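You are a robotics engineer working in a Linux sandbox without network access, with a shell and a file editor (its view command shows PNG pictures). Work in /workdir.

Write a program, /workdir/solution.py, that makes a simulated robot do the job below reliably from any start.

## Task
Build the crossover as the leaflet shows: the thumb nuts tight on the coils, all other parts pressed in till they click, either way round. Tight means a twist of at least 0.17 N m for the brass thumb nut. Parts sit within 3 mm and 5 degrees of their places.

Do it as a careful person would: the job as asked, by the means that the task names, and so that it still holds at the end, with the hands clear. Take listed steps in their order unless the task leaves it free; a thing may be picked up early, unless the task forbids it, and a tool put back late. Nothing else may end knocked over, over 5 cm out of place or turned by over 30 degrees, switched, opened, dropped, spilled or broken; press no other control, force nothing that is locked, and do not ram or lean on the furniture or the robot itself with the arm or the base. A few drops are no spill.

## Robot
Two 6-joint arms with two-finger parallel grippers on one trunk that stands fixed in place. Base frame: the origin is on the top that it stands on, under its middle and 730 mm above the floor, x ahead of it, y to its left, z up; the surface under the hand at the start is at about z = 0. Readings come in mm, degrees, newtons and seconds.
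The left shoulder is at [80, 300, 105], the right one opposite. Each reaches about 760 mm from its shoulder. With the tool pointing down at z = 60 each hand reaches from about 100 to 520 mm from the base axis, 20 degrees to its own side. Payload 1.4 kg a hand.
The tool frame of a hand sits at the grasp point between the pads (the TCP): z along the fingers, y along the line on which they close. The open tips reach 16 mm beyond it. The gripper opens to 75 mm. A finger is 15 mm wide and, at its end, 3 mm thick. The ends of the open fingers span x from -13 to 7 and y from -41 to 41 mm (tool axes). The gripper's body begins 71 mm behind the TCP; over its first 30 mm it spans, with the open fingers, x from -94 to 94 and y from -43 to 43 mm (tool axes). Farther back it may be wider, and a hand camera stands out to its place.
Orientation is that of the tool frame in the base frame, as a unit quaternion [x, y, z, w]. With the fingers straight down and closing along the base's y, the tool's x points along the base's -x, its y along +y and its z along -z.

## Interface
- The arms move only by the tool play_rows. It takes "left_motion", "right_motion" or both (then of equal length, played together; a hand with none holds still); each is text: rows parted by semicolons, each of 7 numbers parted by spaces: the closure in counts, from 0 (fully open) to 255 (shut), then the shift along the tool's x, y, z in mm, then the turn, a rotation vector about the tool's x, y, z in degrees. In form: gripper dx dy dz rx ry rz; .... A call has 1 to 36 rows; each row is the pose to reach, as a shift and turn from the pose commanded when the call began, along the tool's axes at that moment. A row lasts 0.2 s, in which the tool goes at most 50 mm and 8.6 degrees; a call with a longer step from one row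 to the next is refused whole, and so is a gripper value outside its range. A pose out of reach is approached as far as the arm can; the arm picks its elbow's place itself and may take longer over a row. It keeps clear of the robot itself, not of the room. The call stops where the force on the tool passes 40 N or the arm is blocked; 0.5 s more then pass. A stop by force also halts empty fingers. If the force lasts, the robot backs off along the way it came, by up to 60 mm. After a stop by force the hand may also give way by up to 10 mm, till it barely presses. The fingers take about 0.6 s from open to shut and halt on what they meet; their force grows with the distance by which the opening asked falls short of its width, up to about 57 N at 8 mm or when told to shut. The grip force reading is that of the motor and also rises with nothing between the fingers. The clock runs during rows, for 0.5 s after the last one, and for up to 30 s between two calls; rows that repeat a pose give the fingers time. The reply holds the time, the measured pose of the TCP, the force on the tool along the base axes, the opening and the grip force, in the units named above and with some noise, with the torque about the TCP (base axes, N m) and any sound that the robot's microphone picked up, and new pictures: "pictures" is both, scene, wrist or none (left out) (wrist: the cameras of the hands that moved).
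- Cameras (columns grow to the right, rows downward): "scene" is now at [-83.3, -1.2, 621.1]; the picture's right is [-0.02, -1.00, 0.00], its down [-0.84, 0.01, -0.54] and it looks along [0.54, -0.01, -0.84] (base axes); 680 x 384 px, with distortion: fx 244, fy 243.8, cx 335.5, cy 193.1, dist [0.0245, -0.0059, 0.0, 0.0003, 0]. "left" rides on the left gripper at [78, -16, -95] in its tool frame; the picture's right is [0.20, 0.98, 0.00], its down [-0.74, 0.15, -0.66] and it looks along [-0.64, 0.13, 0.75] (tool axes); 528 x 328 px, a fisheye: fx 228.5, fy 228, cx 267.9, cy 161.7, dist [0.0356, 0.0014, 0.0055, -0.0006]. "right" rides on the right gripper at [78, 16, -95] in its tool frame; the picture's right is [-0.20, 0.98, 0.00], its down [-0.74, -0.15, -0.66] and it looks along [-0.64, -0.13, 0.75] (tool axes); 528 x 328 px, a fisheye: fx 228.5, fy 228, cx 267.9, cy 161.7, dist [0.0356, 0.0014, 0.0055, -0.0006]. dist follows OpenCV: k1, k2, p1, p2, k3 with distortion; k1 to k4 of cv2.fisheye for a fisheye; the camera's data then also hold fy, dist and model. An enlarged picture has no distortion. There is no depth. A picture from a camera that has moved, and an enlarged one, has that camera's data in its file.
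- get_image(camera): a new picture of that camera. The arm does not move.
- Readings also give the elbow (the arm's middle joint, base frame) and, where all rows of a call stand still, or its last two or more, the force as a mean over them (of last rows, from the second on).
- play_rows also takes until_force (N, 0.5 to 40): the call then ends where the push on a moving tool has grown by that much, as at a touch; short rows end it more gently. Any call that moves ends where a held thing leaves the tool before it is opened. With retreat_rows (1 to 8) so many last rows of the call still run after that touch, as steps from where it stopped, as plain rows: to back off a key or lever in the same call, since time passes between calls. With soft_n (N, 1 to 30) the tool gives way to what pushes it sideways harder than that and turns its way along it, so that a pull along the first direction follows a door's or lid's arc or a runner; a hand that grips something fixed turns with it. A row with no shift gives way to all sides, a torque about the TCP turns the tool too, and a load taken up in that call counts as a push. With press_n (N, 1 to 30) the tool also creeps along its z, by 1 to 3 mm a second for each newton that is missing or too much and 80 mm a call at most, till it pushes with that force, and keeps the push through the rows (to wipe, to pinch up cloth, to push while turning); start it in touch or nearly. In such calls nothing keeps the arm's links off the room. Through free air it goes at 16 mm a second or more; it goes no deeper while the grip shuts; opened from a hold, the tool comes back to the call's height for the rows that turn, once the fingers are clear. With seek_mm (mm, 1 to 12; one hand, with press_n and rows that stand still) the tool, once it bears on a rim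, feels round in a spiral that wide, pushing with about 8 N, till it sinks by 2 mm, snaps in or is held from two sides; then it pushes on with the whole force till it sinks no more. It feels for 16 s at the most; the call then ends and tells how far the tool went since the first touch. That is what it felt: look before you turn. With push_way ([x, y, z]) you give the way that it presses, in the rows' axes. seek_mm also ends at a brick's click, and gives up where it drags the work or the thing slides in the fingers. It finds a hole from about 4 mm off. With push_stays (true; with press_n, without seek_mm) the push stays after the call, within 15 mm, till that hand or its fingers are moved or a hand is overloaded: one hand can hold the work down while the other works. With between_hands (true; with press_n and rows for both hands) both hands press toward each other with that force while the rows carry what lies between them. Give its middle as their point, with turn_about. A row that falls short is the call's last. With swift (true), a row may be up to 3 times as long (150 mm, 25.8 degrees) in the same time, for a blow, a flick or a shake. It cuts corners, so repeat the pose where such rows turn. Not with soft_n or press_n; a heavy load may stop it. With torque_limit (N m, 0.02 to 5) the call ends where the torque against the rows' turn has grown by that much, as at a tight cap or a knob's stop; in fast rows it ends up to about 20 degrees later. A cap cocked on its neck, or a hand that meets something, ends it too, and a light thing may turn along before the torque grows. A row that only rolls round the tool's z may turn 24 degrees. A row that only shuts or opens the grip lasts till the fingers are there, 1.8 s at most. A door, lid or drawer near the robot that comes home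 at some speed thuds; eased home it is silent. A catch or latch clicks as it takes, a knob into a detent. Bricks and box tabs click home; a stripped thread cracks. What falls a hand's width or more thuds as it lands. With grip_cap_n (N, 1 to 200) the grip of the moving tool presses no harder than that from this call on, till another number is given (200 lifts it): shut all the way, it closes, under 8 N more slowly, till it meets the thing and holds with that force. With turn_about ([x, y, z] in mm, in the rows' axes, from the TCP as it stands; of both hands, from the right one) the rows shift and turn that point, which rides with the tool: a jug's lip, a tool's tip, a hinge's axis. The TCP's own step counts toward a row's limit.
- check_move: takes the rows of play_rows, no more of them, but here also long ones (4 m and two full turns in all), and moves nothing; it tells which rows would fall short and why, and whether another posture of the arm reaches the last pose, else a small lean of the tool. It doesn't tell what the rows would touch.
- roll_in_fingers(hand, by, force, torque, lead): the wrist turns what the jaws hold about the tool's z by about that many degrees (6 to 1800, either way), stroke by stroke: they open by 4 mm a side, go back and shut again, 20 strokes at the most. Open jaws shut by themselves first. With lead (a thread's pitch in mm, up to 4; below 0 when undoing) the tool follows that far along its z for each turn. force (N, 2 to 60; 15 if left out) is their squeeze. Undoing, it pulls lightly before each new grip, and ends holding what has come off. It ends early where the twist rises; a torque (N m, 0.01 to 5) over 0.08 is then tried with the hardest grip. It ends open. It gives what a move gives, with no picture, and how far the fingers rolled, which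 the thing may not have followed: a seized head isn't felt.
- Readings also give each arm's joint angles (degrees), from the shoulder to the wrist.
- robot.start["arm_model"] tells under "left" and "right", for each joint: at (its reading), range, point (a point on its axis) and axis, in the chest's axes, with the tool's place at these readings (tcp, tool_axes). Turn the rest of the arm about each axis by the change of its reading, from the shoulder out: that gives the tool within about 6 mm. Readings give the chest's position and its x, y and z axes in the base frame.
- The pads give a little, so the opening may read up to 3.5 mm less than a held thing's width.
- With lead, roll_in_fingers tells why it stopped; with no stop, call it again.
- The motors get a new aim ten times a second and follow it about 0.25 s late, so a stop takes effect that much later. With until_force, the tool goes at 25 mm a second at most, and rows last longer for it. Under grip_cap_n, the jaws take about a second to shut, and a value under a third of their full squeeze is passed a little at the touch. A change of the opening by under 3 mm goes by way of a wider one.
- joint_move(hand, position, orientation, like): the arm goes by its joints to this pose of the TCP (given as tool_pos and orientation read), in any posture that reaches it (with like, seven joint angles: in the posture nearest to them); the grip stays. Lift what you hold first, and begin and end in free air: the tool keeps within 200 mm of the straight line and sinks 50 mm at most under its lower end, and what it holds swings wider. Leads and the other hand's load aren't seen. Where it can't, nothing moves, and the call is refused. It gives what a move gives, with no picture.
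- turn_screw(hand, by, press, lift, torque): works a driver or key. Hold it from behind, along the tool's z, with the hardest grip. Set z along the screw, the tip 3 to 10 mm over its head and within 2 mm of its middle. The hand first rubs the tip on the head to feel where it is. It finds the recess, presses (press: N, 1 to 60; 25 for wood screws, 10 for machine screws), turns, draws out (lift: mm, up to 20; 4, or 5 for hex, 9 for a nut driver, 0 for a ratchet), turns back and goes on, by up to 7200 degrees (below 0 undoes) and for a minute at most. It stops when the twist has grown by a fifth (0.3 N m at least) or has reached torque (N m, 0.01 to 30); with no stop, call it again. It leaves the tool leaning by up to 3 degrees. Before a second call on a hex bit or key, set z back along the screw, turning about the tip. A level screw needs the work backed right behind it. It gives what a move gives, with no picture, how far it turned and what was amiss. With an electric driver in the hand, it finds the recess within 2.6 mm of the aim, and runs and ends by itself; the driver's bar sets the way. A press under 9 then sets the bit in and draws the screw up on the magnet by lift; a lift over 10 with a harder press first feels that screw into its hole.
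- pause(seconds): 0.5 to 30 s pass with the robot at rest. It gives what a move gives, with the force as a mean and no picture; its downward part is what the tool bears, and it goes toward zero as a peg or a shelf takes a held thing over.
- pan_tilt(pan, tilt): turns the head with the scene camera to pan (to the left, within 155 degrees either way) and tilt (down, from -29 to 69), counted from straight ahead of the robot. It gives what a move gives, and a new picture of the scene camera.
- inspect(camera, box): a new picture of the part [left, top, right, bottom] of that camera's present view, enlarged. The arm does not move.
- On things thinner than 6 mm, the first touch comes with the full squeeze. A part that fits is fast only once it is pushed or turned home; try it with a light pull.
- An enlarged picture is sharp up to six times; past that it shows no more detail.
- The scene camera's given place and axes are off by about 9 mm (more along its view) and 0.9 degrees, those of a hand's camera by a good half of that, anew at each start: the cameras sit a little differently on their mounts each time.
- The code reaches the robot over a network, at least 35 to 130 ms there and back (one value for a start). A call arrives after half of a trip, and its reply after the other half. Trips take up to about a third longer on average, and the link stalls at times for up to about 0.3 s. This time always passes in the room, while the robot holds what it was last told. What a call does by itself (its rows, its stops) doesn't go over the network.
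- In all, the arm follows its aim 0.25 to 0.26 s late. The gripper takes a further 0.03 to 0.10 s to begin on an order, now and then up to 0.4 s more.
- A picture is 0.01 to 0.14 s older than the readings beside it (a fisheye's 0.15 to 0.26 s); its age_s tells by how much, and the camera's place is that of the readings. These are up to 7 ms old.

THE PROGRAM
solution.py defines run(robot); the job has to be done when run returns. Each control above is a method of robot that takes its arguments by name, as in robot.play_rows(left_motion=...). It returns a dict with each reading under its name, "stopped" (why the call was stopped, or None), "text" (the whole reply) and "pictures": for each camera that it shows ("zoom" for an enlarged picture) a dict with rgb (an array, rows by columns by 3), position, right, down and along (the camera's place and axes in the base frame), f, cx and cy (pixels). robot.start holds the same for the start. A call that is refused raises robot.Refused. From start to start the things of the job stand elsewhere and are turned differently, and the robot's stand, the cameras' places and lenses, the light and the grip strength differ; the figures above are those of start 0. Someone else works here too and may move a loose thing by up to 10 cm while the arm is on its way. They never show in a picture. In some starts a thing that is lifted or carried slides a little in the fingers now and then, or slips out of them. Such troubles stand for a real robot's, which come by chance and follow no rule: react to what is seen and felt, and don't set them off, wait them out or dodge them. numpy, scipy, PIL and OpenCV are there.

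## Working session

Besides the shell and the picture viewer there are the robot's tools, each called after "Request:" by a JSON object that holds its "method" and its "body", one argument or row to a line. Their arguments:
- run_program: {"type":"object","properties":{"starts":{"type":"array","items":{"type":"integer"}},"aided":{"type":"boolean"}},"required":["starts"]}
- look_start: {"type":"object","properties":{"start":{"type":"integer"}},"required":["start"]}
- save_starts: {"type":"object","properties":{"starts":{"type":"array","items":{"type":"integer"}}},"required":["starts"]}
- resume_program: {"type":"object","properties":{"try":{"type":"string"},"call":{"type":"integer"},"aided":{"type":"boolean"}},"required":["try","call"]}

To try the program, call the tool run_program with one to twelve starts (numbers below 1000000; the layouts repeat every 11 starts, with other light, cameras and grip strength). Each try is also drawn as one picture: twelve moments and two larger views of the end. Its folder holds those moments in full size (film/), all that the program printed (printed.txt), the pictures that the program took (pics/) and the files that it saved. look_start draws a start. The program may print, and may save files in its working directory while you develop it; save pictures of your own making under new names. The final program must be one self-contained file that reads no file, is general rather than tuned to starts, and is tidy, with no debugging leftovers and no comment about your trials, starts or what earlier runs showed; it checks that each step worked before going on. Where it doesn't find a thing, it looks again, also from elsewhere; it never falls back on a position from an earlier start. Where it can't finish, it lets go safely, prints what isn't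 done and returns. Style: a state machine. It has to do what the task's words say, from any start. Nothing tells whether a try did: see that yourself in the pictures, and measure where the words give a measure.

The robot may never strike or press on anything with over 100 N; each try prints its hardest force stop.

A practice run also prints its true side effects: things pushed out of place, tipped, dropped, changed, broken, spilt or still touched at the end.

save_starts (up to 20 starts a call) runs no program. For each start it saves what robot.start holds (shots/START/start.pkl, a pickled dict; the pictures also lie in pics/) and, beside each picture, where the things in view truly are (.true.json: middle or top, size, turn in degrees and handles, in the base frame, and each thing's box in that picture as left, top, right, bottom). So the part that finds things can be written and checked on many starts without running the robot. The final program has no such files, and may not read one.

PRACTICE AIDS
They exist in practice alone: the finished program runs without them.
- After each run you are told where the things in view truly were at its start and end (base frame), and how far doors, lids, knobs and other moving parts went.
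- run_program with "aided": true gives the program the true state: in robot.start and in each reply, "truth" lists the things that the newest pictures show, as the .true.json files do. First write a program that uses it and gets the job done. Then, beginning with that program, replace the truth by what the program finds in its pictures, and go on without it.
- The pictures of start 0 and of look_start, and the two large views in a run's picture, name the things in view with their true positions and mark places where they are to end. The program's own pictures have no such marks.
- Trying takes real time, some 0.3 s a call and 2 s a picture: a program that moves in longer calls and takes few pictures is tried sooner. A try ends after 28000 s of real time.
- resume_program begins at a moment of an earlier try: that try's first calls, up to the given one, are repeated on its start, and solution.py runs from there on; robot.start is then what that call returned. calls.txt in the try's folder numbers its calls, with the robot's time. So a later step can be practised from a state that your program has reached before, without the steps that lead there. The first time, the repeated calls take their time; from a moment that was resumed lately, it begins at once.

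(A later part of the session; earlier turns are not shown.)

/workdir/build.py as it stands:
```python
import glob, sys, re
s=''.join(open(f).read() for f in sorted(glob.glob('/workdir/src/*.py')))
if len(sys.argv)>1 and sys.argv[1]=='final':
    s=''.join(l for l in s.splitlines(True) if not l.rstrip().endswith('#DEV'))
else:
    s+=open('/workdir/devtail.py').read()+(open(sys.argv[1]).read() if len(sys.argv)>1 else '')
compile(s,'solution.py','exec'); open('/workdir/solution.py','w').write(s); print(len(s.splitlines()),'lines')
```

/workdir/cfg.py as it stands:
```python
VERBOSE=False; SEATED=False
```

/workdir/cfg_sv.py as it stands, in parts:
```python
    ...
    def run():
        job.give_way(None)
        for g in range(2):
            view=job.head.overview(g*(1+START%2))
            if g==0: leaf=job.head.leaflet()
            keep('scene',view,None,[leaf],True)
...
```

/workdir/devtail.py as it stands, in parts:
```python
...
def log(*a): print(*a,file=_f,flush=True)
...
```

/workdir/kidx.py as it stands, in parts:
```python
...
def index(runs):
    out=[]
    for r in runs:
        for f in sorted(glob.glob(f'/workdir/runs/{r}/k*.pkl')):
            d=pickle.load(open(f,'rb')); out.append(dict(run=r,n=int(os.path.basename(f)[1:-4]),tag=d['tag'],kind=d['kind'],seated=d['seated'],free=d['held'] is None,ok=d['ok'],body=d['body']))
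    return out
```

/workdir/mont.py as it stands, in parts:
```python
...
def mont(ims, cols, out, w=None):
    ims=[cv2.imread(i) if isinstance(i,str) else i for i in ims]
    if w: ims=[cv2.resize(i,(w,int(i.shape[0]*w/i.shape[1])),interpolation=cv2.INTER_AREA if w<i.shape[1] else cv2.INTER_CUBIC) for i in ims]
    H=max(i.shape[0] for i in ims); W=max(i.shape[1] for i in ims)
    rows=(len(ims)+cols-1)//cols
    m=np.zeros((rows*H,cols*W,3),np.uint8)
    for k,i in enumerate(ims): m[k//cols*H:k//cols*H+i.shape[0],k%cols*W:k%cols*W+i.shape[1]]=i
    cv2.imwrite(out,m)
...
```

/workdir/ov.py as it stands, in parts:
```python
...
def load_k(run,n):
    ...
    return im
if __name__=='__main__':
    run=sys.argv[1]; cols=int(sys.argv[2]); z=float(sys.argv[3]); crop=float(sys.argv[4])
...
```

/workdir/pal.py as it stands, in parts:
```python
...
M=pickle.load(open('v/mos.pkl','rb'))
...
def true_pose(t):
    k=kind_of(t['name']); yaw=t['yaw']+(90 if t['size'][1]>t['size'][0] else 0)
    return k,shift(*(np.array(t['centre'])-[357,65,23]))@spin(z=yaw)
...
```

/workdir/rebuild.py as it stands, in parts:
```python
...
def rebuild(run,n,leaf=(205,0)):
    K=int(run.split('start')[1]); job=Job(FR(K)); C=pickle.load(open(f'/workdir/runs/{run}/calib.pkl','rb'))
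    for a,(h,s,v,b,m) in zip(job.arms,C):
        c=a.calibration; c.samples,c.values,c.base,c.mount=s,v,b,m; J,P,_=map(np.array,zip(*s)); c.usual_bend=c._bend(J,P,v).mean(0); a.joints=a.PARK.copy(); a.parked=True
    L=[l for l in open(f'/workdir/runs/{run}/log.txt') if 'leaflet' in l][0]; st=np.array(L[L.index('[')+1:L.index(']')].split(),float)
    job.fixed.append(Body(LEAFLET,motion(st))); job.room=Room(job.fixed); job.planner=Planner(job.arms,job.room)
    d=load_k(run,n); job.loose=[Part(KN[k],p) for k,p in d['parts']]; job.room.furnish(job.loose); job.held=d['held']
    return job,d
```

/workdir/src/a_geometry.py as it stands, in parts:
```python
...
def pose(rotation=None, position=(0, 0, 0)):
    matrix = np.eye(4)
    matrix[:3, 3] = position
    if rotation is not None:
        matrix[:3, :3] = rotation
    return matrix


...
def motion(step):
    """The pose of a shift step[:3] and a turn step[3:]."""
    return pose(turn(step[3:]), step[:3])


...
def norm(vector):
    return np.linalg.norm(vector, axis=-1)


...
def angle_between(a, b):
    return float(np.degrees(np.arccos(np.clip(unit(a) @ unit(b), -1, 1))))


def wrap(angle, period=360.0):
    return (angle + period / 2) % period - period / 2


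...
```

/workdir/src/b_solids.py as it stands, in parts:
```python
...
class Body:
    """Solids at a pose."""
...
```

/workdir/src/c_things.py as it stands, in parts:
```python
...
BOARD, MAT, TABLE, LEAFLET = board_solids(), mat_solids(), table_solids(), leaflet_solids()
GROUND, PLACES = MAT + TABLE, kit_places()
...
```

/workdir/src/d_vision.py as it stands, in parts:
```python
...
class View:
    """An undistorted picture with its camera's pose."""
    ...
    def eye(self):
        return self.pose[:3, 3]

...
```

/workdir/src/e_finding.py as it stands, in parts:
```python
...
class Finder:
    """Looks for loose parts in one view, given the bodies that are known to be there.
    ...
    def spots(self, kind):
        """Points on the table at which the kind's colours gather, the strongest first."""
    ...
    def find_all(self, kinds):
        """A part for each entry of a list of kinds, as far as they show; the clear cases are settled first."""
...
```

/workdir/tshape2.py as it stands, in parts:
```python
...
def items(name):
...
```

Request:
{"method": "run_program", "body": {
  "starts": [107,129,140,146,142,122,138,139,155,130,121,147]
}}

```text
start 107: the program ran to its end; ended at 14 s after 19 calls; force stops 0; side effects: none; picture: runs/029_start107/film.png
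truly, at the start (base frame, mm): large copper coil middle [536.0, 355.0, 23.0], turned -148.0 degrees; medium copper coil middle [356.0, 359.0, 24.0], turned 104.0 degrees; small copper coil middle [280.0, 423.0, 22.0], turned -140.0 degrees; brass thumb nut middle [165.0, 143.0, 10.0], turned -48.0 degrees; brass thumb nut middle [181.0, 39.0, 11.0], turned 94.0 degrees; brass thumb nut middle [437.0, 423.0, 21.0], turned 170.0 degrees; ceramic resistor middle [231.0, -215.0, 20.0], turned 50.0 degrees; ceramic resistor middle [568.0, -192.0, 9.0], turned -174.0 degrees; green terminal block middle [248.0, 179.0, 21.0], turned 171.0 degrees; green terminal block middle [247.0, 5.0, 21.0], turned -4.0 degrees; orange blade fuse middle [549.0, -265.0, 5.0], turned -132.0 degrees; yellow can capacitor middle [426.0, -327.0, 23.0], turned -50.0 degrees; blue can capacitor middle [245.0, -281.0, 31.0], turned -178.0 degrees; red can capacitor middle [475.0, -116.0, 29.0], turned 0.0 degrees; black can capacitor middle [341.0, -323.0, 15.0], turned -31.0 degrees; circuit board middle [357.0, 65.0, 38.0], turned -90.0 degrees
truly, at the end (base frame, mm): large copper coil middle [536.0, 355.0, 23.0], turned -148.0 degrees; medium copper coil middle [356.0, 359.0, 24.0], turned 104.0 degrees; small copper coil middle [280.0, 423.0, 22.0], turned -140.0 degrees; brass thumb nut middle [165.0, 143.0, 10.0], turned -48.0 degrees; brass thumb nut middle [181.0, 39.0, 11.0], turned 94.0 degrees; brass thumb nut middle [437.0, 423.0, 21.0], turned 170.0 degrees; ceramic resistor middle [231.0, -215.0, 20.0], turned 50.0 degrees; ceramic resistor middle [568.0, -192.0, 9.0], turned -174.0 degrees; green terminal block middle [248.0, 179.0, 21.0], turned 171.0 degrees; green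 terminal block middle [247.0, 5.0, 21.0], turned -4.0 degrees; orange blade fuse middle [549.0, -265.0, 5.0], turned -132.0 degrees; yellow can capacitor middle [426.0, -327.0, 23.0], turned -50.0 degrees; blue can capacitor middle [245.0, -281.0, 31.0], turned -178.0 degrees; red can capacitor middle [475.0, -116.0, 29.0], turned 0.0 degrees; black can capacitor middle [341.0, -323.0, 15.0], turned -31.0 degrees; circuit board middle [357.0, 65.0, 38.0], turned -90.0 degrees
truly, parts that move: flight case left latch turns from 0 (shut) to 70 (open) degrees: 0 at the start, 0 to 0 on the way, 0 at the end; cable reeler crank turns from 0 (shut) to 360 (open) degrees: 0 at the start, 0 to 0 on the way, 0 at the end

start 129: the program ran to its end; ended at 15 s after 19 calls; force stops 0; side effects: none; picture: runs/029_start129/film.png
truly, at the start (base frame, mm): large copper coil middle [536.0, 355.0, 23.0], turned -148.0 degrees; medium copper coil middle [356.0, 359.0, 24.0], turned 104.0 degrees; small copper coil middle [280.0, 423.0, 22.0], turned -140.0 degrees; brass thumb nut middle [165.0, 143.0, 10.0], turned -48.0 degrees; brass thumb nut middle [181.0, 39.0, 11.0], turned 94.0 degrees; brass thumb nut middle [437.0, 423.0, 21.0], turned 170.0 degrees; ceramic resistor middle [231.0, -215.0, 20.0], turned 50.0 degrees; ceramic resistor middle [568.0, -192.0, 9.0], turned -174.0 degrees; green terminal block middle [248.0, 179.0, 21.0], turned 171.0 degrees; green terminal block middle [247.0, 5.0, 21.0], turned -4.0 degrees; orange blade fuse middle [549.0, -265.0, 5.0], turned -132.0 degrees; yellow can capacitor middle [426.0, -327.0, 23.0], turned -50.0 degrees; blue can capacitor middle [245.0, -281.0, 31.0], turned -178.0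 degrees; red can capacitor middle [475.0, -116.0, 29.0], turned 0.0 degrees; black can capacitor middle [341.0, -323.0, 15.0], turned -31.0 degrees; circuit board middle [357.0, 65.0, 38.0], turned -90.0 degrees
truly, at the end (base frame, mm): large copper coil middle [536.0, 355.0, 23.0], turned -148.0 degrees; medium copper coil middle [356.0, 359.0, 24.0], turned 104.0 degrees; small copper coil middle [280.0, 423.0, 22.0], turned -140.0 degrees; brass thumb nut middle [165.0, 143.0, 10.0], turned -48.0 degrees; brass thumb nut middle [181.0, 39.0, 11.0], turned 94.0 degrees; brass thumb nut middle [437.0, 423.0, 21.0], turned 170.0 degrees; ceramic resistor middle [231.0, -215.0, 20.0], turned 50.0 degrees; ceramic resistor middle [568.0, -192.0, 9.0], turned -174.0 degrees; green terminal block middle [248.0, 179.0, 21.0], turned 171.0 degrees; green terminal block middle [247.0, 5.0, 21.0], turned -4.0 degrees; orange blade fuse middle [549.0, -265.0, 5.0], turned -132.0 degrees; yellow can capacitor middle [426.0, -327.0, 23.0], turned -50.0 degrees; blue can capacitor middle [245.0, -281.0, 31.0], turned -178.0 degrees; red can capacitor middle [475.0, -116.0, 29.0], turned 0.0 degrees; black can capacitor middle [341.0, -323.0, 15.0], turned -31.0 degrees; circuit board middle [357.0, 65.0, 38.0], turned -90.0 degrees
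truly, parts that move: flight case left latch turns from 0 (shut) to 70 (open) degrees: 0 at the start, 0 to 0 on the way, 0 at the end; cable reeler crank turns from 0 (shut) to 360 (open) degrees: 0 at the start, 0 to 0 on the way, 0 at the end

start 140: the program ran to its end; ended at 14 s after 19 calls; force stops 0; side effects: none; picture: runs/029_start140/film.png
truly, at the start (base frame, mm): large copper coil middle [536.0, 355.0, 23.0], turned -148.0 degrees; medium copper coil middle [356.0, 359.0, 24.0], turned 104.0 degrees; small copper coil middle [280.0, 423.0, 22.0], turned -140.0 degrees; brass thumb nut middle [165.0, 143.0, 10.0], turned -48.0 degrees; brass thumb nut middle [181.0, 39.0, 11.0], turned 94.0 degrees; brass thumb nut middle [437.0, 423.0, 21.0], turned 170.0 degrees; ceramic resistor middle [231.0, -215.0, 20.0], turned 50.0 degrees; ceramic resistor middle [568.0, -192.0, 9.0], turned -174.0 degrees; green terminal block middle [248.0, 179.0, 21.0], turned 171.0 degrees; green terminal block middle [247.0, 5.0, 21.0], turned -4.0 degrees; orange blade fuse middle [549.0, -265.0, 5.0], turned -132.0 degrees; yellow can capacitor middle [426.0, -327.0, 23.0], turned -50.0 degrees; blue can capacitor middle [245.0, -281.0, 31.0], turned -178.0 degrees; red can capacitor middle [475.0, -116.0, 29.0], turned 0.0 degrees; black can capacitor middle [341.0, -323.0, 15.0], turned -31.0 degrees; circuit board middle [357.0, 65.0, 38.0], turned -90.0 degrees
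truly, at the end (base frame, mm): large copper coil middle [536.0, 355.0, 23.0], turned -148.0 degrees; medium copper coil middle [356.0, 359.0, 24.0], turned 104.0 degrees; small copper coil middle [280.0, 423.0, 22.0], turned -140.0 degrees; brass thumb nut middle [165.0, 143.0, 10.0], turned -48.0 degrees; brass thumb nut middle [181.0, 39.0, 11.0], turned 94.0 degrees; brass thumb nut middle [437.0, 423.0, 21.0], turned 170.0 degrees; ceramic resistor middle [231.0, -215.0, 20.0], turned 50.0 degrees; ceramic resistor middle [568.0, -192.0, 9.0], turned -174.0 degrees; green terminal block middle [248.0, 179.0, 21.0], turned 171.0 degrees; green terminal block middle [247.0, 5.0, 21.0], turned -4.0 degrees; orange blade fuse middle [549.0, -265.0, 5.0], turned -132.0 degrees; yellow can capacitor middle [426.0, -327.0, 23.0], turned -50.0 degrees; blue can capacitor middle [245.0, -281.0, 31.0], turned -178.0 degrees; red can capacitor middle [475.0, -116.0, 29.0], turned 0.0 degrees; black can capacitor middle [341.0, -323.0, 15.0], turned -31.0 degrees; cable reeler crank middle [306.0, 680.0, 312.0], turned to 0.0 degrees (shut 0.0, open 360.0)
truly, parts that move: flight case left latch turns from 0 (shut) to 70 (open) degrees: 0 at the start, 0 to 0 on the way, 0 at the end; cable reeler crank turns from 0 (shut) to 360 (open) degrees: 0 at the start, 0 to 0 on the way, 0 at the end

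start 146: the program ran to its end; ended at 14 s after 19 calls; force stops 0; side effects: none; picture: runs/029_start146/film.png
truly, at the start (base frame, mm): large copper coil middle [503.0, 400.0, 26.0], turned 0.0 degrees; medium copper coil middle [208.0, 365.0, 24.0], turned -57.0 degrees; small copper coil middle [454.0, 326.0, 22.0], turned -177.0 degrees; brass thumb nut middle [472.0, 41.0, 21.0], turned -143.0 degrees; brass thumb nut middle [503.0, 270.0, 21.0], turned 113.0 degrees; brass thumb nut middle [471.0, 163.0, 21.0], turned -111.0 degrees; ceramic resistor middle [373.0, -201.0, 20.0], turned -118.0 degrees; ceramic resistor middle [254.0, -299.0, 20.0], turned 12.0 degrees; green terminal block middle [208.0, -11.0, 21.0], turned -85.0 degrees; green terminal block middle [220.0, -128.0, 21.0], turned -171.0 degrees; orange blade fuse middle [406.0, -151.0, 22.0], turned -3.0 degrees; yellow can capacitor middle [234.0, 51.0, 34.0], turned 1.0 degrees; blue can capacitor middle [501.0, -108.0, 31.0], turned -15.0 degrees; red can capacitor middle [553.0, -221.0, 18.0], turned 149.0 degrees; black can capacitor middle [510.0, -235.0, 26.0], turned 86.0 degrees; circuit board middle [357.0, 65.0, 38.0], turned -90.0 degrees
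truly, at the end (base frame, mm): large copper coil middle [503.0, 400.0, 26.0], turned 0.0 degrees; medium copper coil middle [208.0, 365.0, 24.0], turned -57.0 degrees; small copper coil middle [454.0, 326.0, 22.0], turned -177.0 degrees; brass thumb nut middle [472.0, 41.0, 21.0], turned -143.0 degrees; brass thumb nut middle [503.0, 270.0, 21.0], turned 113.0 degrees; brass thumb nut middle [471.0, 163.0, 21.0], turned -111.0 degrees; ceramic resistor middle [373.0, -201.0, 20.0], turned -118.0 degrees; ceramic resistor middle [254.0, -299.0, 20.0], turned 12.0 degrees; green terminal block middle [208.0, -11.0, 21.0], turned -85.0 degrees; green terminal block middle [220.0, -128.0, 21.0], turned -171.0 degrees; orange blade fuse middle [406.0, -151.0, 22.0], turned -3.0 degrees; yellow can capacitor middle [234.0, 51.0, 34.0], turned 1.0 degrees; blue can capacitor middle [501.0, -108.0, 31.0], turned -15.0 degrees; red can capacitor middle [553.0, -221.0, 18.0], turned 149.0 degrees; black can capacitor middle [510.0, -235.0, 26.0], turned 86.0 degrees; cable reeler crank middle [306.0, 680.0, 312.0], turned to 0.0 degrees (shut 0.0, open 360.0)
truly, parts that move: flight case left latch turns from 0 (shut) to 70 (open) degrees: 0 at the start, 0 to 0 on the way, 0 at the end; cable reeler crank turns from 0 (shut) to 360 (open) degrees: 0 at the start, 0 to 0 on the way, 0 at the end

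start 142: the program ran to its end; ended at 16 s after 19 calls; force stops 0; side effects: none; picture: runs/029_start142/film.png
truly, at the start (base frame, mm): large copper coil middle [214.0, 365.0, 26.0], turned 75.0 degrees; medium copper coil middle [489.0, 343.0, 24.0], turned -114.0 degrees; small copper coil middle [500.0, 116.0, 22.0], turned 76.0 degrees; brass thumb nut middle [202.0, 120.0, 21.0], turned 22.0 degrees; brass thumb nut middle [221.0, 254.0, 21.0], turned -144.0 degrees; brass thumb nut middle [306.0, 299.0, 21.0], turned 117.0 degrees; ceramic resistor middle [144.0, -237.0, 9.0], turned -179.0 degrees; ceramic resistor middle [187.0, -53.0, 18.0], turned -90.0 degrees; green terminal block middle [161.0, 48.0, 10.0], turned -16.0 degrees; green terminal block middle [218.0, -334.0, 8.0], turned -162.0 degrees; orange blade fuse middle [153.0, -105.0, 11.0], turned -17.0 degrees; yellow can capacitor middle [325.0, -126.0, 34.0], turned 152.0 degrees; blue can capacitor middle [542.0, -215.0, 15.0], turned 89.0 degrees; red can capacitor middle [289.0, -336.0, 18.0], turned -157.0 degrees; black can capacitor middle [454.0, -299.0, 26.0], turned -35.0 degrees; circuit board middle [357.0, 65.0, 38.0], turned -90.0 degrees
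truly, at the end (base frame, mm): large copper coil middle [214.0, 365.0, 26.0], turned 75.0 degrees; medium copper coil middle [489.0, 343.0, 24.0], turned -114.0 degrees; small copper coil middle [500.0, 116.0, 22.0], turned 76.0 degrees; brass thumb nut middle [202.0, 120.0, 21.0], turned 22.0 degrees; brass thumb nut middle [221.0, 254.0, 21.0], turned -144.0 degrees; brass thumb nut middle [306.0, 299.0, 21.0], turned 117.0 degrees; ceramic resistor middle [144.0, -237.0, 9.0], turned -179.0 degrees; ceramic resistor middle [187.0, -53.0, 18.0], turned -90.0 degrees; green terminal block middle [161.0, 48.0, 10.0], turned -16.0 degrees; green terminal block middle [218.0, -334.0, 8.0], turned -162.0 degrees; orange blade fuse middle [153.0, -105.0, 11.0], turned -17.0 degrees; yellow can capacitor middle [325.0, -126.0, 34.0], turned 152.0 degrees; blue can capacitor middle [542.0, -215.0, 15.0], turned 89.0 degrees; red can capacitor middle [289.0, -336.0, 18.0], turned -157.0 degrees; black can capacitor middle [454.0, -299.0, 26.0], turned -35.0 degrees; cable reeler crank middle [306.0, 680.0, 312.0], turned to 0.0 degrees (shut 0.0, open 360.0)
truly, parts that move: flight case left latch turns from 0 (shut) to 70 (open) degrees: 0 at the start, 0 to 0 on the way, 0 at the end; cable reeler crank turns from 0 (shut) to 360 (open) degrees: 0 at the start, 0 to 0 on the way, 0 at the end

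start 122: the program ran to its end; ended at 14 s after 19 calls; force stops 0; side effects: none; picture: runs/029_start122/film.png
truly, at the start (base frame, mm): large copper coil middle [482.0, 215.0, 26.0], turned 90.0 degrees; medium copper coil middle [542.0, 319.0, 19.0], turned -158.0 degrees; small copper coil middle [171.0, 127.0, 16.0], turned 177.0 degrees; brass thumb nut middle [194.0, 251.0, 21.0], turned 165.0 degrees; brass thumb nut middle [238.0, 171.0, 21.0], turned 163.0 degrees; ceramic resistor middle [220.0, 11.0, 20.0], turned -52.0 degrees; ceramic resistor middle [465.0, -16.0, 20.0], turned -165.0 degrees; green terminal block middle [168.0, -95.0, 10.0], turned 158.0 degrees; green terminal block middle [248.0, -271.0, 21.0], turned -175.0 degrees; orange blade fuse middle [518.0, -264.0, 22.0], turned 127.0 degrees; yellow can capacitor middle [339.0, -275.0, 34.0], turned 177.0 degrees; blue can capacitor middle [510.0, -326.0, 20.0], turned -175.0 degrees; red can capacitor middle [411.0, -192.0, 29.0], turned -112.0 degrees; black can capacitor middle [424.0, -265.0, 26.0], turned -38.0 degrees; circuit board middle [357.0, 65.0, 38.0], turned -90.0 degrees; crossover kit board middle [357.0, 65.0, 10.0], turned -90.0 degrees
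truly, at the end (base frame, mm): large copper coil middle [482.0, 215.0, 26.0], turned 90.0 degrees; medium copper coil middle [542.0, 319.0, 19.0], turned -158.0 degrees; small copper coil middle [171.0, 127.0, 16.0], turned 177.0 degrees; brass thumb nut middle [194.0, 251.0, 21.0], turned 165.0 degrees; brass thumb nut middle [238.0, 171.0, 21.0], turned 163.0 degrees; brass thumb nut middle [533.0, 432.0, 11.0], turned 111.0 degrees; ceramic resistor middle [220.0, 11.0, 20.0], turned -52.0 degrees; ceramic resistor middle [465.0, -16.0, 20.0], turned -165.0 degrees; green terminal block middle [168.0, -95.0, 10.0], turned 158.0 degrees; green terminal block middle [248.0, -271.0, 21.0], turned -175.0 degrees; orange blade fuse middle [518.0, -264.0, 22.0], turned 127.0 degrees; yellow can capacitor middle [339.0, -275.0, 34.0], turned 177.0 degrees; blue can capacitor middle [510.0, -326.0, 20.0], turned -175.0 degrees; red can capacitor middle [411.0, -192.0, 29.0], turned -112.0 degrees; black can capacitor middle [424.0, -265.0, 26.0], turned -38.0 degrees; cable reeler crank middle [306.0, 680.0, 312.0], turned to 0.0 degrees (shut 0.0, open 360.0)
truly, parts that move: flight case left latch turns from 0 (shut) to 70 (open) degrees: 0 at the start, 0 to 0 on the way, 0 at the end; cable reeler crank turns from 0 (shut) to 360 (open) degrees: 0 at the start, 0 to 0 on the way, 0 at the end

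start 138: the program ran to its end; ended at 15 s after 19 calls; force stops 0; side effects: none; picture: runs/029_start138/film.png
truly, at the start (base frame, mm): large copper coil middle [194.0, 241.0, 26.0], turned 16.0 degrees; medium copper coil middle [451.0, 395.0, 24.0], turned 25.0 degrees; small copper coil middle [486.0, 198.0, 22.0], turned 158.0 degrees; brass thumb nut middle [313.0, 384.0, 21.0], turned 18.0 degrees; brass thumb nut middle [242.0, 75.0, 21.0], turned 66.0 degrees; brass thumb nut middle [155.0, 87.0, 10.0], turned 27.0 degrees; ceramic resistor middle [547.0, -172.0, 9.0], turned 20.0 degrees; ceramic resistor middle [180.0, -15.0, 16.0], turned -101.0 degrees; green terminal block middle [296.0, -333.0, 8.0], turned 45.0 degrees; green terminal block middle [140.0, -219.0, 10.0], turned 134.0 degrees; orange blade fuse middle [197.0, -239.0, 22.0], turned -78.0 degrees; yellow can capacitor middle [443.0, -254.0, 34.0], turned -164.0 degrees; blue can capacitor middle [569.0, -263.0, 20.0], turned 127.0 degrees; red can capacitor middle [359.0, -187.0, 29.0], turned -54.0 degrees; black can capacitor middle [268.0, -247.0, 26.0], turned 43.0 degrees; circuit board middle [357.0, 65.0, 38.0], turned -90.0 degrees
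truly, at the end (base frame, mm): large copper coil middle [194.0, 241.0, 26.0], turned 16.0 degrees; medium copper coil middle [451.0, 395.0, 24.0], turned 25.0 degrees; small copper coil middle [486.0, 198.0, 22.0], turned 158.0 degrees; brass thumb nut middle [313.0, 384.0, 21.0], turned 18.0 degrees; brass thumb nut middle [242.0, 75.0, 21.0], turned 66.0 degrees; brass thumb nut middle [155.0, 87.0, 10.0], turned 27.0 degrees; ceramic resistor middle [547.0, -172.0, 9.0], turned 20.0 degrees; ceramic resistor middle [180.0, -15.0, 16.0], turned -101.0 degrees; green terminal block middle [296.0, -333.0, 8.0], turned 45.0 degrees; green terminal block middle [140.0, -219.0, 10.0], turned 134.0 degrees; orange blade fuse middle [197.0, -239.0, 22.0], turned -78.0 degrees; yellow can capacitor middle [443.0, -254.0, 34.0], turned -164.0 degrees; blue can capacitor middle [569.0, -263.0, 20.0], turned 127.0 degrees; red can capacitor middle [359.0, -187.0, 29.0], turned -54.0 degrees; black can capacitor middle [268.0, -247.0, 26.0], turned 43.0 degrees; cable reeler crank middle [306.0, 680.0, 312.0], turned to 0.0 degrees (shut 0.0, open 360.0)
truly, parts that move: flight case left latch turns from 0 (shut) to 70 (open) degrees: 0 at the start, 0 to 0 on the way, 0 at the end; cable reeler crank turns from 0 (shut) to 360 (open) degrees: 0 at the start, 0 to 0 on the way, 0 at the end

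start 139: the program ran to its end; ended at 14 s after 19 calls; force stops 0; side effects: none; picture: runs/029_start139/film.png
truly, at the start (base frame, mm): large copper coil middle [379.0, 412.0, 26.0], turned -30.0 degrees; medium copper coil middle [483.0, 133.0, 24.0], turned 78.0 degrees; small copper coil middle [492.0, 259.0, 22.0], turned -133.0 degrees; brass thumb nut middle [215.0, 146.0, 21.0], turned -9.0 degrees; brass thumb nut middle [567.0, 323.0, 10.0], turned 83.0 degrees; brass thumb nut middle [221.0, 336.0, 21.0], turned -22.0 degrees; ceramic resistor middle [481.0, -233.0, 20.0], turned 59.0 degrees; ceramic resistor middle [481.0, -172.0, 20.0], turned 31.0 degrees; green terminal block middle [163.0, 120.0, 10.0], turned 176.0 degrees; green terminal block middle [230.0, -7.0, 21.0], turned 86.0 degrees; orange blade fuse middle [174.0, -194.0, 5.0], turned 143.0 degrees; yellow can capacitor middle [477.0, -65.0, 34.0], turned -53.0 degrees; blue can capacitor middle [393.0, -263.0, 31.0], turned -122.0 degrees; red can capacitor middle [550.0, -270.0, 18.0], turned -174.0 degrees; black can capacitor middle [158.0, -73.0, 15.0], turned 113.0 degrees; circuit board middle [357.0, 65.0, 38.0], turned -90.0 degrees
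truly, at the end (base frame, mm): large copper coil middle [379.0, 412.0, 26.0], turned -30.0 degrees; medium copper coil middle [483.0, 133.0, 24.0], turned 78.0 degrees; small copper coil middle [492.0, 259.0, 22.0], turned -133.0 degrees; brass thumb nut middle [215.0, 146.0, 21.0], turned -9.0 degrees; brass thumb nut middle [567.0, 323.0, 10.0], turned 83.0 degrees; brass thumb nut middle [221.0, 336.0, 21.0], turned -22.0 degrees; ceramic resistor middle [481.0, -233.0, 20.0], turned 59.0 degrees; ceramic resistor middle [481.0, -172.0, 20.0], turned 31.0 degrees; green terminal block middle [163.0, 120.0, 10.0], turned 176.0 degrees; green terminal block middle [230.0, -7.0, 21.0], turned 86.0 degrees; orange blade fuse middle [174.0, -194.0, 5.0], turned 143.0 degrees; yellow can capacitor middle [477.0, -65.0, 34.0], turned -53.0 degrees; blue can capacitor middle [393.0, -263.0, 31.0], turned -122.0 degrees; red can capacitor middle [550.0, -270.0, 18.0], turned -174.0 degrees; black can capacitor middle [158.0, -73.0, 15.0], turned 113.0 degrees; circuit board middle [357.0, 65.0, 38.0], turned -90.0 degrees
truly, parts that move: flight case left latch turns from 0 (shut) to 70 (open) degrees: 0 at the start, 0 to 0 on the way, 0 at the end; cable reeler crank turns from 0 (shut) to 360 (open) degrees: 0 at the start, 0 to 0 on the way, 0 at the end

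start 155: the program ran to its end; ended at 14 s after 19 calls; force stops 0; side effects: none; picture: runs/029_start155/film.png
truly, at the start (base frame, mm): large copper coil middle [482.0, 215.0, 26.0], turned 90.0 degrees; medium copper coil middle [542.0, 319.0, 19.0], turned -158.0 degrees; small copper coil middle [171.0, 127.0, 16.0], turned 177.0 degrees; brass thumb nut middle [194.0, 251.0, 21.0], turned 165.0 degrees; brass thumb nut middle [238.0, 171.0, 21.0], turned 163.0 degrees; ceramic resistor middle [220.0, 11.0, 20.0], turned -52.0 degrees; ceramic resistor middle [465.0, -16.0, 20.0], turned -165.0 degrees; green terminal block middle [168.0, -95.0, 10.0], turned 158.0 degrees; green terminal block middle [248.0, -271.0, 21.0], turned -175.0 degrees; orange blade fuse middle [518.0, -264.0, 22.0], turned 127.0 degrees; yellow can capacitor middle [339.0, -275.0, 34.0], turned 177.0 degrees; blue can capacitor middle [510.0, -326.0, 20.0], turned -175.0 degrees; red can capacitor middle [411.0, -192.0, 29.0], turned -112.0 degrees; black can capacitor middle [424.0, -265.0, 26.0], turned -38.0 degrees; circuit board middle [357.0, 65.0, 38.0], turned -90.0 degrees; crossover kit board middle [357.0, 65.0, 10.0], turned -90.0 degrees
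truly, at the end (base frame, mm): large copper coil middle [482.0, 215.0, 26.0], turned 90.0 degrees; medium copper coil middle [542.0, 319.0, 19.0], turned -158.0 degrees; small copper coil middle [171.0, 127.0, 16.0], turned 177.0 degrees; brass thumb nut middle [194.0, 251.0, 21.0], turned 165.0 degrees; brass thumb nut middle [238.0, 171.0, 21.0], turned 163.0 degrees; brass thumb nut middle [533.0, 432.0, 11.0], turned 111.0 degrees; ceramic resistor middle [220.0, 11.0, 20.0], turned -52.0 degrees; ceramic resistor middle [465.0, -16.0, 20.0], turned -165.0 degrees; green terminal block middle [168.0, -95.0, 10.0], turned 158.0 degrees; green terminal block middle [248.0, -271.0, 21.0], turned -175.0 degrees; orange blade fuse middle [518.0, -264.0, 22.0], turned 127.0 degrees; yellow can capacitor middle [339.0, -275.0, 34.0], turned 177.0 degrees; blue can capacitor middle [510.0, -326.0, 20.0], turned -175.0 degrees; red can capacitor middle [411.0, -192.0, 29.0], turned -112.0 degrees; black can capacitor middle [424.0, -265.0, 26.0], turned -38.0 degrees; circuit board middle [357.0, 65.0, 38.0], turned -90.0 degrees
truly, parts that move: flight case left latch turns from 0 (shut) to 70 (open) degrees: 0 at the start, 0 to 0 on the way, 0 at the end; cable reeler crank turns from 0 (shut) to 360 (open) degrees: 0 at the start, 0 to 0 on the way, 0 at the end

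start 130: the program ran to its end; ended at 14 s after 19 calls; force stops 0; side effects: none; picture: runs/029_start130/film.png
truly, at the start (base frame, mm): large copper coil middle [234.0, 324.0, 26.0], turned 175.0 degrees; medium copper coil middle [492.0, 287.0, 24.0], turned -170.0 degrees; small copper coil middle [218.0, 253.0, 22.0], turned -27.0 degrees; brass thumb nut middle [153.0, 148.0, 10.0], turned 145.0 degrees; brass thumb nut middle [389.0, 342.0, 21.0], turned -8.0 degrees; brass thumb nut middle [333.0, 368.0, 21.0], turned -116.0 degrees; ceramic resistor middle [491.0, 97.0, 20.0], turned -10.0 degrees; ceramic resistor middle [235.0, -26.0, 20.0], turned -164.0 degrees; green terminal block middle [518.0, -257.0, 21.0], turned 98.0 degrees; green terminal block middle [246.0, -260.0, 21.0], turned -15.0 degrees; orange blade fuse middle [481.0, -86.0, 22.0], turned -92.0 degrees; yellow can capacitor middle [480.0, -325.0, 23.0], turned 159.0 degrees; blue can capacitor middle [423.0, -177.0, 31.0], turned 40.0 degrees; red can capacitor middle [164.0, 25.0, 12.0], turned 1.0 degrees; black can capacitor middle [153.0, -260.0, 15.0], turned -137.0 degrees; circuit board middle [357.0, 65.0, 38.0], turned -90.0 degrees
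truly, at the end (base frame, mm): large copper coil middle [234.0, 324.0, 26.0], turned 175.0 degrees; medium copper coil middle [492.0, 287.0, 24.0], turned -170.0 degrees; small copper coil middle [218.0, 253.0, 22.0], turned -27.0 degrees; brass thumb nut middle [153.0, 148.0, 10.0], turned 145.0 degrees; brass thumb nut middle [389.0, 342.0, 21.0], turned -8.0 degrees; brass thumb nut middle [333.0, 368.0, 21.0], turned -116.0 degrees; ceramic resistor middle [491.0, 97.0, 20.0], turned -10.0 degrees; ceramic resistor middle [235.0, -26.0, 20.0], turned -164.0 degrees; green terminal block middle [518.0, -257.0, 21.0], turned 98.0 degrees; green terminal block middle [246.0, -260.0, 21.0], turned -15.0 degrees; orange blade fuse middle [481.0, -86.0, 22.0], turned -92.0 degrees; yellow can capacitor middle [480.0, -325.0, 23.0], turned 159.0 degrees; blue can capacitor middle [423.0, -177.0, 31.0], turned 40.0 degrees; red can capacitor middle [164.0, 25.0, 12.0], turned 1.0 degrees; black can capacitor middle [153.0, -260.0, 15.0], turned -137.0 degrees; cable reeler crank middle [306.0, 680.0, 312.0], turned to 0.0 degrees (shut 0.0, open 360.0)
truly, parts that move: flight case left latch turns from 0 (shut) to 70 (open) degrees: 0 at the start, 0 to 0 on the way, 0 at the end; cable reeler crank turns from 0 (shut) to 360 (open) degrees: 0 at the start, 0 to 0 on the way, 0 at the end

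start 121: the program ran to its end; ended at 14 s after 19 calls; force stops 0; side effects: none; picture: runs/029_start121/film.png
truly, at the start (base frame, mm): large copper coil middle [439.0, 339.0, 26.0], turned 177.0 degrees; medium copper coil middle [209.0, 220.0, 24.0], turned -47.0 degrees; small copper coil middle [195.0, 306.0, 22.0], turned -26.0 degrees; brass thumb nut middle [339.0, 392.0, 21.0], turned -101.0 degrees; brass thumb nut middle [177.0, 25.0, 10.0], turned -119.0 degrees; brass thumb nut middle [484.0, 120.0, 21.0], turned -150.0 degrees; ceramic resistor middle [330.0, -224.0, 20.0], turned -116.0 degrees; ceramic resistor middle [256.0, -291.0, 20.0], turned -137.0 degrees; green terminal block middle [227.0, 68.0, 21.0], turned -5.0 degrees; green terminal block middle [396.0, -250.0, 21.0], turned 93.0 degrees; orange blade fuse middle [195.0, -229.0, 22.0], turned -110.0 degrees; yellow can capacitor middle [478.0, -97.0, 34.0], turned 41.0 degrees; blue can capacitor middle [558.0, -261.0, 20.0], turned 65.0 degrees; red can capacitor middle [493.0, -226.0, 29.0], turned 13.0 degrees; black can capacitor middle [323.0, -125.0, 26.0], turned 7.0 degrees; circuit board middle [357.0, 65.0, 38.0], turned -90.0 degrees
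truly, at the end (base frame, mm): large copper coil middle [439.0, 339.0, 26.0], turned 177.0 degrees; medium copper coil middle [209.0, 220.0, 24.0], turned -47.0 degrees; small copper coil middle [195.0, 306.0, 22.0], turned -26.0 degrees; brass thumb nut middle [339.0, 392.0, 21.0], turned -101.0 degrees; brass thumb nut middle [177.0, 25.0, 10.0], turned -119.0 degrees; brass thumb nut middle [484.0, 120.0, 21.0], turned -150.0 degrees; ceramic resistor middle [330.0, -224.0, 20.0], turned -116.0 degrees; ceramic resistor middle [256.0, -291.0, 20.0], turned -137.0 degrees; green terminal block middle [227.0, 68.0, 21.0], turned -5.0 degrees; green terminal block middle [396.0, -250.0, 21.0], turned 93.0 degrees; orange blade fuse middle [195.0, -229.0, 22.0], turned -110.0 degrees; yellow can capacitor middle [478.0, -97.0, 34.0], turned 41.0 degrees; blue can capacitor middle [558.0, -261.0, 20.0], turned 65.0 degrees; red can capacitor middle [493.0, -226.0, 29.0], turned 13.0 degrees; black can capacitor middle [323.0, -125.0, 26.0], turned 7.0 degrees; circuit board middle [357.0, 65.0, 38.0], turned -90.0 degrees
truly, parts that move: flight case left latch turns from 0 (shut) to 70 (open) degrees: 0 at the start, 0 to 0 on the way, 0 at the end

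start 147: the program ran to its end; ended at 15 s after 19 calls; force stops 0; side effects: none; picture: runs/029_start147/film.png
truly, at the start (base frame, mm): large copper coil middle [309.0, 326.0, 26.0], turned 67.0 degrees; medium copper coil middle [532.0, 392.0, 21.0], turned -99.0 degrees; small copper coil middle [208.0, 314.0, 22.0], turned -154.0 degrees; brass thumb nut middle [487.0, 22.0, 21.0], turned 139.0 degrees; brass thumb nut middle [467.0, 318.0, 21.0], turned -134.0 degrees; brass thumb nut middle [325.0, 430.0, 21.0], turned 63.0 degrees; ceramic resistor middle [496.0, -270.0, 20.0], turned -138.0 degrees; ceramic resistor middle [249.0, 19.0, 20.0], turned 12.0 degrees; green terminal block middle [287.0, -277.0, 21.0], turned 124.0 degrees; green terminal block middle [169.0, -11.0, 10.0], turned -135.0 degrees; orange blade fuse middle [480.0, -37.0, 22.0], turned -140.0 degrees; yellow can capacitor middle [552.0, -277.0, 23.0], turned 121.0 degrees; blue can capacitor middle [375.0, -210.0, 31.0], turned -81.0 degrees; red can capacitor middle [171.0, -245.0, 18.0], turned 62.0 degrees; black can capacitor middle [496.0, -84.0, 26.0], turned 164.0 degrees; circuit board middle [357.0, 65.0, 38.0], turned -90.0 degrees
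truly, at the end (base frame, mm): large copper coil middle [309.0, 326.0, 26.0], turned 67.0 degrees; medium copper coil middle [532.0, 392.0, 21.0], turned -99.0 degrees; small copper coil middle [208.0, 314.0, 22.0], turned -154.0 degrees; brass thumb nut middle [487.0, 22.0, 21.0], turned 139.0 degrees; brass thumb nut middle [467.0, 318.0, 21.0], turned -134.0 degrees; brass thumb nut middle [325.0, 430.0, 21.0], turned 63.0 degrees; ceramic resistor middle [496.0, -270.0, 20.0], turned -138.0 degrees; ceramic resistor middle [249.0, 19.0, 20.0], turned 12.0 degrees; green terminal block middle [287.0, -277.0, 21.0], turned 124.0 degrees; green terminal block middle [169.0, -11.0, 10.0], turned -135.0 degrees; orange blade fuse middle [480.0, -37.0, 22.0], turned -140.0 degrees; yellow can capacitor middle [552.0, -277.0, 23.0], turned 121.0 degrees; blue can capacitor middle [375.0, -210.0, 31.0], turned -81.0 degrees; red can capacitor middle [171.0, -245.0, 18.0], turned 62.0 degrees; black can capacitor middle [496.0, -84.0, 26.0], turned 164.0 degrees; circuit board middle [357.0, 65.0, 38.0], turned -90.0 degrees
truly, parts that move: flight case left latch turns from 0 (shut) to 70 (open) degrees: 0 at the start, 0 to 0 on the way, 0 at the end; cable reeler crank turns from 0 (shut) to 360 (open) degrees: 0 at the start, 0 to 0 on the way, 0 at the end
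```

```bash
cd /workdir; export OMP_NUM_THREADS=1; cat pal.py lib2.py | head -60; cat > tdet2.py <<'E'
from ov import *
import pal, time, os, multiprocessing as mp
TR={K%11:d['truth'] for K,d in pal.M.items()}
CASES=[(os.path.basename(r),n) for r in sorted(glob.glob('/workdir/runs/029_*')) for n in (1,2)]+[(os.path.basename(r),1) for r in sorted(glob.glob('/workdir/runs/025_*'))]+[('mos',K) for K in pal.M]
ALL=[]; _r=Finder.recognise
def rec(s,k,sp):
    p=_r(s,k,sp); ALL.append(p); return p
Finder.recognise=rec
def scene(run,n):
    if run=='mos':
        d=pal.M[n]; return View(d['pic'],d['pose']),[Body(BOARD,np.eye(4)),Body(GROUND,np.eye(4)),Body(LEAFLET,d['leaflet'])],TR[n%11]
    d=load_k(run,n); L=[l for l in open(f'/workdir/runs/{run}/log.txt') if 'leaflet' in l][0]; st=np.array(L[L.index('[')+1:L.index(']')].split(),float)
    return d['view'],[*d['fixed'],Body(LEAFLET,motion(st))],TR[int(run.split('start')[1])%11]
def one(c):
    ALL.clear(); v,known,truth=scene(*c); t0=time.time(); F=Finder(v,known,np.zeros(3),0.1); parts=F.find_all([p.kind for p in PLACES]); out=[]
    T=[(t,*pal.true_pose(t)) for t in truth if 'tilt' in t and 'board' not in t['name']]
    fp=[p for p in ALL if p and all(norm(p.position-P[:3,3])>15 or k is not p.kind for t,k,P in T)]; fp=sorted(fp,key=lambda p:-p.quality)[:2]
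    out.append(f"{c[0][-8:]}/{c[1]} {time.time()-t0:.0f}s n={len(parts)} tried {len(ALL)} minq {min(p.quality for p in parts):.2f} false "+' '.join(f'{p.kind.name[:7]}:{p.support:.2f}/{p.colour:.2f}'+'!!'*(p in parts) for p in fp))
    for t,k,P in T:
        p=min([p for p in parts if p.kind is k],key=lambda p:norm(p.position-P[:3,3]),default=None)
        if p is None or norm(p.position-P[:3,3])>15:
            q=_r(F,k,P[:3,3]); s=F.spots(k); dd=norm((s-P[:3,3])[:,:2]) if len(s) else np.array([999])
            out.append(f"    MISSED {k.name} {P[:3,3].round()} rank {dd.argmin()} d {dd.min():.0f} "+(f'{q.support:.2f}/{q.colour:.2f} e {norm(q.position-P[:3,3]):.0f}' if q else '')); continue
        tilt=angle_between(p.pose[:3,2],Z); tt=t['tilt']
        if k.name=='resistor': tilt,tt=min(tilt,180-tilt),min(tt,180-tt)
        e=p.position-P[:3,3]; dy=0 if k.round or 45<t['tilt']<135 else wrap(np.degrees(np.arctan2(p.pose[1,0],p.pose[0,0])-np.arctan2(P[1,0],P[0,0])),180)
        if norm(e)>7 or abs(tilt-tt)>15 or abs(dy)>8 or p.quality<.9: out.append(f"      {k.name} {P[:3,3].round()} e {norm(e):.0f} tilt {tt}/{tilt:.0f} dy {dy:.0f} {p.support:.2f}/{p.colour:.2f}")
    return '\n'.join(out)
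if __name__=='__main__':
    cs=[c for c in CASES if len(sys.argv)<2 or any(a in f'{c[0]}/{c[1]}' for a in sys.argv[1:])]
    with mp.Pool(2) as P:
        for o in P.imap(one,cs): print(o,flush=True)
E
python build.py cfg.py; time python tdet2.py 029
```

```text
from lib2 import *
M=pickle.load(open('v/mos.pkl','rb'))
def kind_of(name):
    key=name.replace(' copper','').replace('brass ','').replace('ceramic ','').replace('green ','').replace('orange blade ','').replace(' can ',' ')
    return next((k for k in KINDS if k.name==key),None)
def true_pose(t):
    k=kind_of(t['name']); yaw=t['yaw']+(90 if t['size'][1]>t['size'][0] else 0)
    return k,shift(*(np.array(t['centre'])-[357,65,23]))@spin(z=yaw)
if __name__=='__main__':
  acc={m:[] for m in MATERIALS}; ims=[]
  for K,d in M.items():
    v=View(d['pic'],d['pose']); oth=[Body(BOARD,np.eye(4)),Body(GROUND,np.eye(4))]; bodies=[]
    for t in d['truth']:
        if 'tilt' not in t: print(K,t); continue
        if 'board' in t['name'] or t['tilt']>3: continue
        k,P=true_pose(t); f=fit_pose(v,Body(k.solids,P),oth,information((4,4,.1),(.1,.1,4)),(1.5,1),3); bodies.append(Body(k.solids,f.pose))
        if K in (15,):
            c=v.project(P[:3,3]).astype(int)
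            im=draw(v,bodies[-1],oth,1.5,z=3); ims.append(np.pad(im,((210,210),(210,210),(0,0)))[3*c[1]+30:3*c[1]+390,3*c[0]+30:3*c[0]+390])
    g=np.stack(np.meshgrid(np.arange(0,v.size[0],3),np.arange(0,v.size[1],3)),-1); R=v.rays(g.reshape(-1,2))
    dep,own,mat,nor=cast(bodies+oth,v.eye,R); pts=v.eye+R*dep[:,None]; col=v.sample(g,1.0).reshape(-1,3)
    ok=(np.abs(pts[:,1])<375)&(np.abs(pts[:,0])<215)
    mat2=mat.reshape(g.shape[:2]); pure=(ndimage.minimum_filter(mat2,3)==ndimage.maximum_filter(mat2,3)).ravel()
    ref=np.median(col[ok&(mat==0)],0); print(K,'mat',np.exp(ref)-10)
    col=col-ref+COLOURS[0]
    for i,m in enumerate(MATERIALS):
        sel=ok&(mat==i)&pure&((own<len(bodies))|(m in('mat','wood','board'))); 
        if sel.any(): acc[m].append(col[sel][::max(1,sel.sum()//500)])
  for m,a in acc.items():
    if not a: continue
    a=np.vstack(a); l=a.mean(1); h=a-l[:,None]; hm=np.median(h,0); u=unit(hm); w=np.cross(u,unit([1,1,1.]))
    print(m,(np.exp(hm+np.median(l))-10).round(),'light',np.percentile(l-np.median(l),[3,16,84,97]),'sat',norm(hm).round(2),np.percentile((h-hm)@u,[3,16,84,97]),'side',np.percentile((h-hm)@w,[3,16,84,97]))
  mont(ims,8,'v/m.png',250)
from lib import *
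for _f in sorted(glob.glob('/workdir/src/[b-z]_*.py')): exec(compile(open(_f).read(),_f,'exec'))
from mont import mont
def draw(view,body,others=(),sp=3,im=None,col=(255,0,255),z=1):
    if im is None: im=cv2.resize(np.ascontiguousarray(view.rgb[:,:,::-1]),None,fx=z,fy=z,interpolation=cv2.INTER_CUBIC)
    e=visible_edges(view,body,list(others),sp)
    for p,c in zip(e.pixels,~e.sure):
        q=(p+.5)*z-.5; im[int(round(q[1])),int(round(q[0]))]=(255,255,0) if c else col
    return im
2232 lines
start107/1 20s n=15 tried 28 minq 0.97 false fuse:0.66/0.88!! resisto:0.50/0.96
      large coil [179. 290.   0.] e 8 tilt 16/16 dy 0 0.86/0.74
    MISSED fuse [ 192. -330.  -18.] rank 0 d 21 0.67/-0.02 e 3
start107/2 27s n=15 tried 38 minq 0.94 false fuse:0.68/0.81!! resisto:0.51/0.96
      large coil [179. 290.   0.] e 9 tilt 16/16 dy 0 0.87/0.73
      thumb nut [-176.  -26.  -12.] e 7 tilt 9/56 dy 0 0.77/0.91
    MISSED fuse [ 192. -330.  -18.] rank 0 d 20 0.68/0.03 e 3
start121/1 12s n=15 tried 19 minq 1.11 false resisto:0.36/0.84 large c:0.61/0.23
start121/2 12s n=15 tried 19 minq 1.11 false large c:0.83/0.25 medium :0.89/0.05
      fuse [-162. -294.   -1.] e 4 tilt 0/59 dy -3 0.90/0.98
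start122/1 14s n=15 tried 25 minq 0.94 false medium :0.41/0.15 thumb n:0.27/-0.08
      thumb nut [176. 367. -12.] e 6 tilt 9/90 dy 0 0.61/0.66
start122/2 17s n=15 tried 25 minq 0.89 false thumb n:0.74/0.70!! medium :0.98/0.16!!
    MISSED medium coil [185. 254.  -4.] rank 12 d 43 0.85/0.26 e 4
    MISSED small coil [-186.   62.   -7.] rank 5 d 226 0.00/-0.69 e 8
    MISSED thumb nut [176. 367. -12.] rank 1 d 229 0.74/0.03 e 19
      terminal block [-109. -336.   -2.] e 2 tilt 0/180 dy -0 0.94/0.92
start129/1 10s n=15 tried 18 minq 1.08 false resisto:0.35/0.89 large c:0.46/0.23
start129/2 15s n=15 tried 22 minq 1.08 false resisto:0.52/0.64 large c:0.65/0.24
start130/1 10s n=15 tried 19 minq 1.03 false resisto:0.39/0.84 large c:0.56/0.33
start130/2 11s n=15 tried 16 minq 1.06 false medium :0.86/0.06
start138/1 18s n=15 tried 26 minq 1.00 false medium :0.64/0.16 resisto:0.25/0.84
start138/2 17s n=14 tried 26 minq 1.06 false medium :0.85/0.09 resisto:0.78/0.03
    MISSED resistor [ 190. -237.  -14.] rank 7 d 29 0.63/0.71 e 1
      terminal block [-217. -284.  -13.] e 2 tilt 0/180 dy 0 0.93/0.77
start139/1 25s n=14 tried 45 minq 0.94 false black c:0.44/0.94 black c:0.44/0.94
    MISSED resistor [ 124. -298.   -3.] rank 4 d 2 0.94/0.10 e 1
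start139/2 25s n=13 tried 44 minq 0.96 false black c:0.46/0.88 large c:0.74/0.27
    MISSED resistor [ 124. -298.   -3.] rank 5 d 1 0.86/0.07 e 2
    MISSED black capacitor [-199. -138.   -8.] rank 3 d 1 0.48/0.27 e 4
start140/1 23s n=15 tried 28 minq 0.98 false fuse:0.63/0.92!! resisto:0.58/0.66
    MISSED fuse [ 192. -330.  -18.] rank 0 d 20 0.54/0.08 e 2
start140/2 18s n=15 tried 23 minq 1.02 false fuse:0.69/0.93!! resisto:0.56/0.92!!
      large coil [179. 290.   0.] e 7 tilt 16/14 dy 0 0.85/0.49
      thumb nut [-176.  -26.  -12.] e 6 tilt 9/29 dy 0 0.82/0.95
    MISSED resistor [ 211. -257.  -14.] rank 2 d 8 0.61/0.55 e 1
    MISSED fuse [ 192. -330.  -18.] rank 0 d 17 0.46/0.05 e 1
start142/1 10s n=15 tried 16 minq 1.11 false medium :0.70/0.15
start142/2 16s n=15 tried 19 minq 1.05 false medium :0.84/0.20 resisto:0.33/0.49
start146/1 17s n=15 tried 31 minq 0.88 false resisto:0.68/1.00!! resisto:0.22/0.88
    MISSED resistor [  16. -266.   -3.] rank 1 d 2 0.93/0.15 e 1
      red capacitor [ 196. -286.   -5.] e 1 tilt 0/0 dy 0 0.59/0.58
start146/2 19s n=14 tried 27 minq 0.81 false large c:0.78/0.29 resisto:0.23/0.85
    MISSED resistor [  16. -266.   -3.] rank 0 d 3 0.97/0.13 e 1
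      red capacitor [ 196. -286.   -5.] e 1 tilt 0/0 dy 0 0.54/0.53
start147/1 13s n=15 tried 16 minq 1.09 false medium :0.38/0.22
start147/2 17s n=15 tried 19 minq 0.82 false yellow :0.59/0.47!! medium :0.69/0.13
    MISSED yellow capacitor [ 195. -342.    0.] rank 0 d 999 0.41/-0.72 e 11
start155/1 20s n=15 tried 23 minq 1.16 false fuse:0.79/0.99!! medium :0.50/0.28
      medium coil [185. 254.  -4.] e 8 tilt 16/15 dy 0 0.93/0.66
    MISSED fuse [ 161. -329.   -1.] rank 0 d 7 0.67/0.28 e 1
start155/2 17s n=15 tried 20 minq 0.99 false medium :0.90/0.21 large c:0.36/-0.08
      fuse [ 161. -329.   -1.] e 4 tilt 0/49 dy -22 0.71/0.57
      blue capacitor [ 153. -391.   -3.] e 1 tilt 0/180 dy 0 0.93/0.97
real	3m34.991s
user	6m38.586s
sys	0m9.593s
```

```bash
cd /workdir; export OMP_NUM_THREADS=1; cat > ta.py <<'E'
from tdet2 import *
ims=[]
for r,n in (('107',1),('122',2),('139',2),('146',1),('147',2),('155',1)):
    v,known,t=scene('029_start'+r,n); im=np.ascontiguousarray(v.rgb[:,:,::-1]); print(im.shape); ims.append(cv2.resize(im,(1100,int(1100*im.shape[0]/im.shape[1]))))
mont(ims,2,'v/m.png')
E
python ta.py
```

```text
(751, 1996, 3)
(756, 1914, 3)
(755, 1774, 3)
(747, 1983, 3)
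(755, 1814, 3)
(750, 1994, 3)
```

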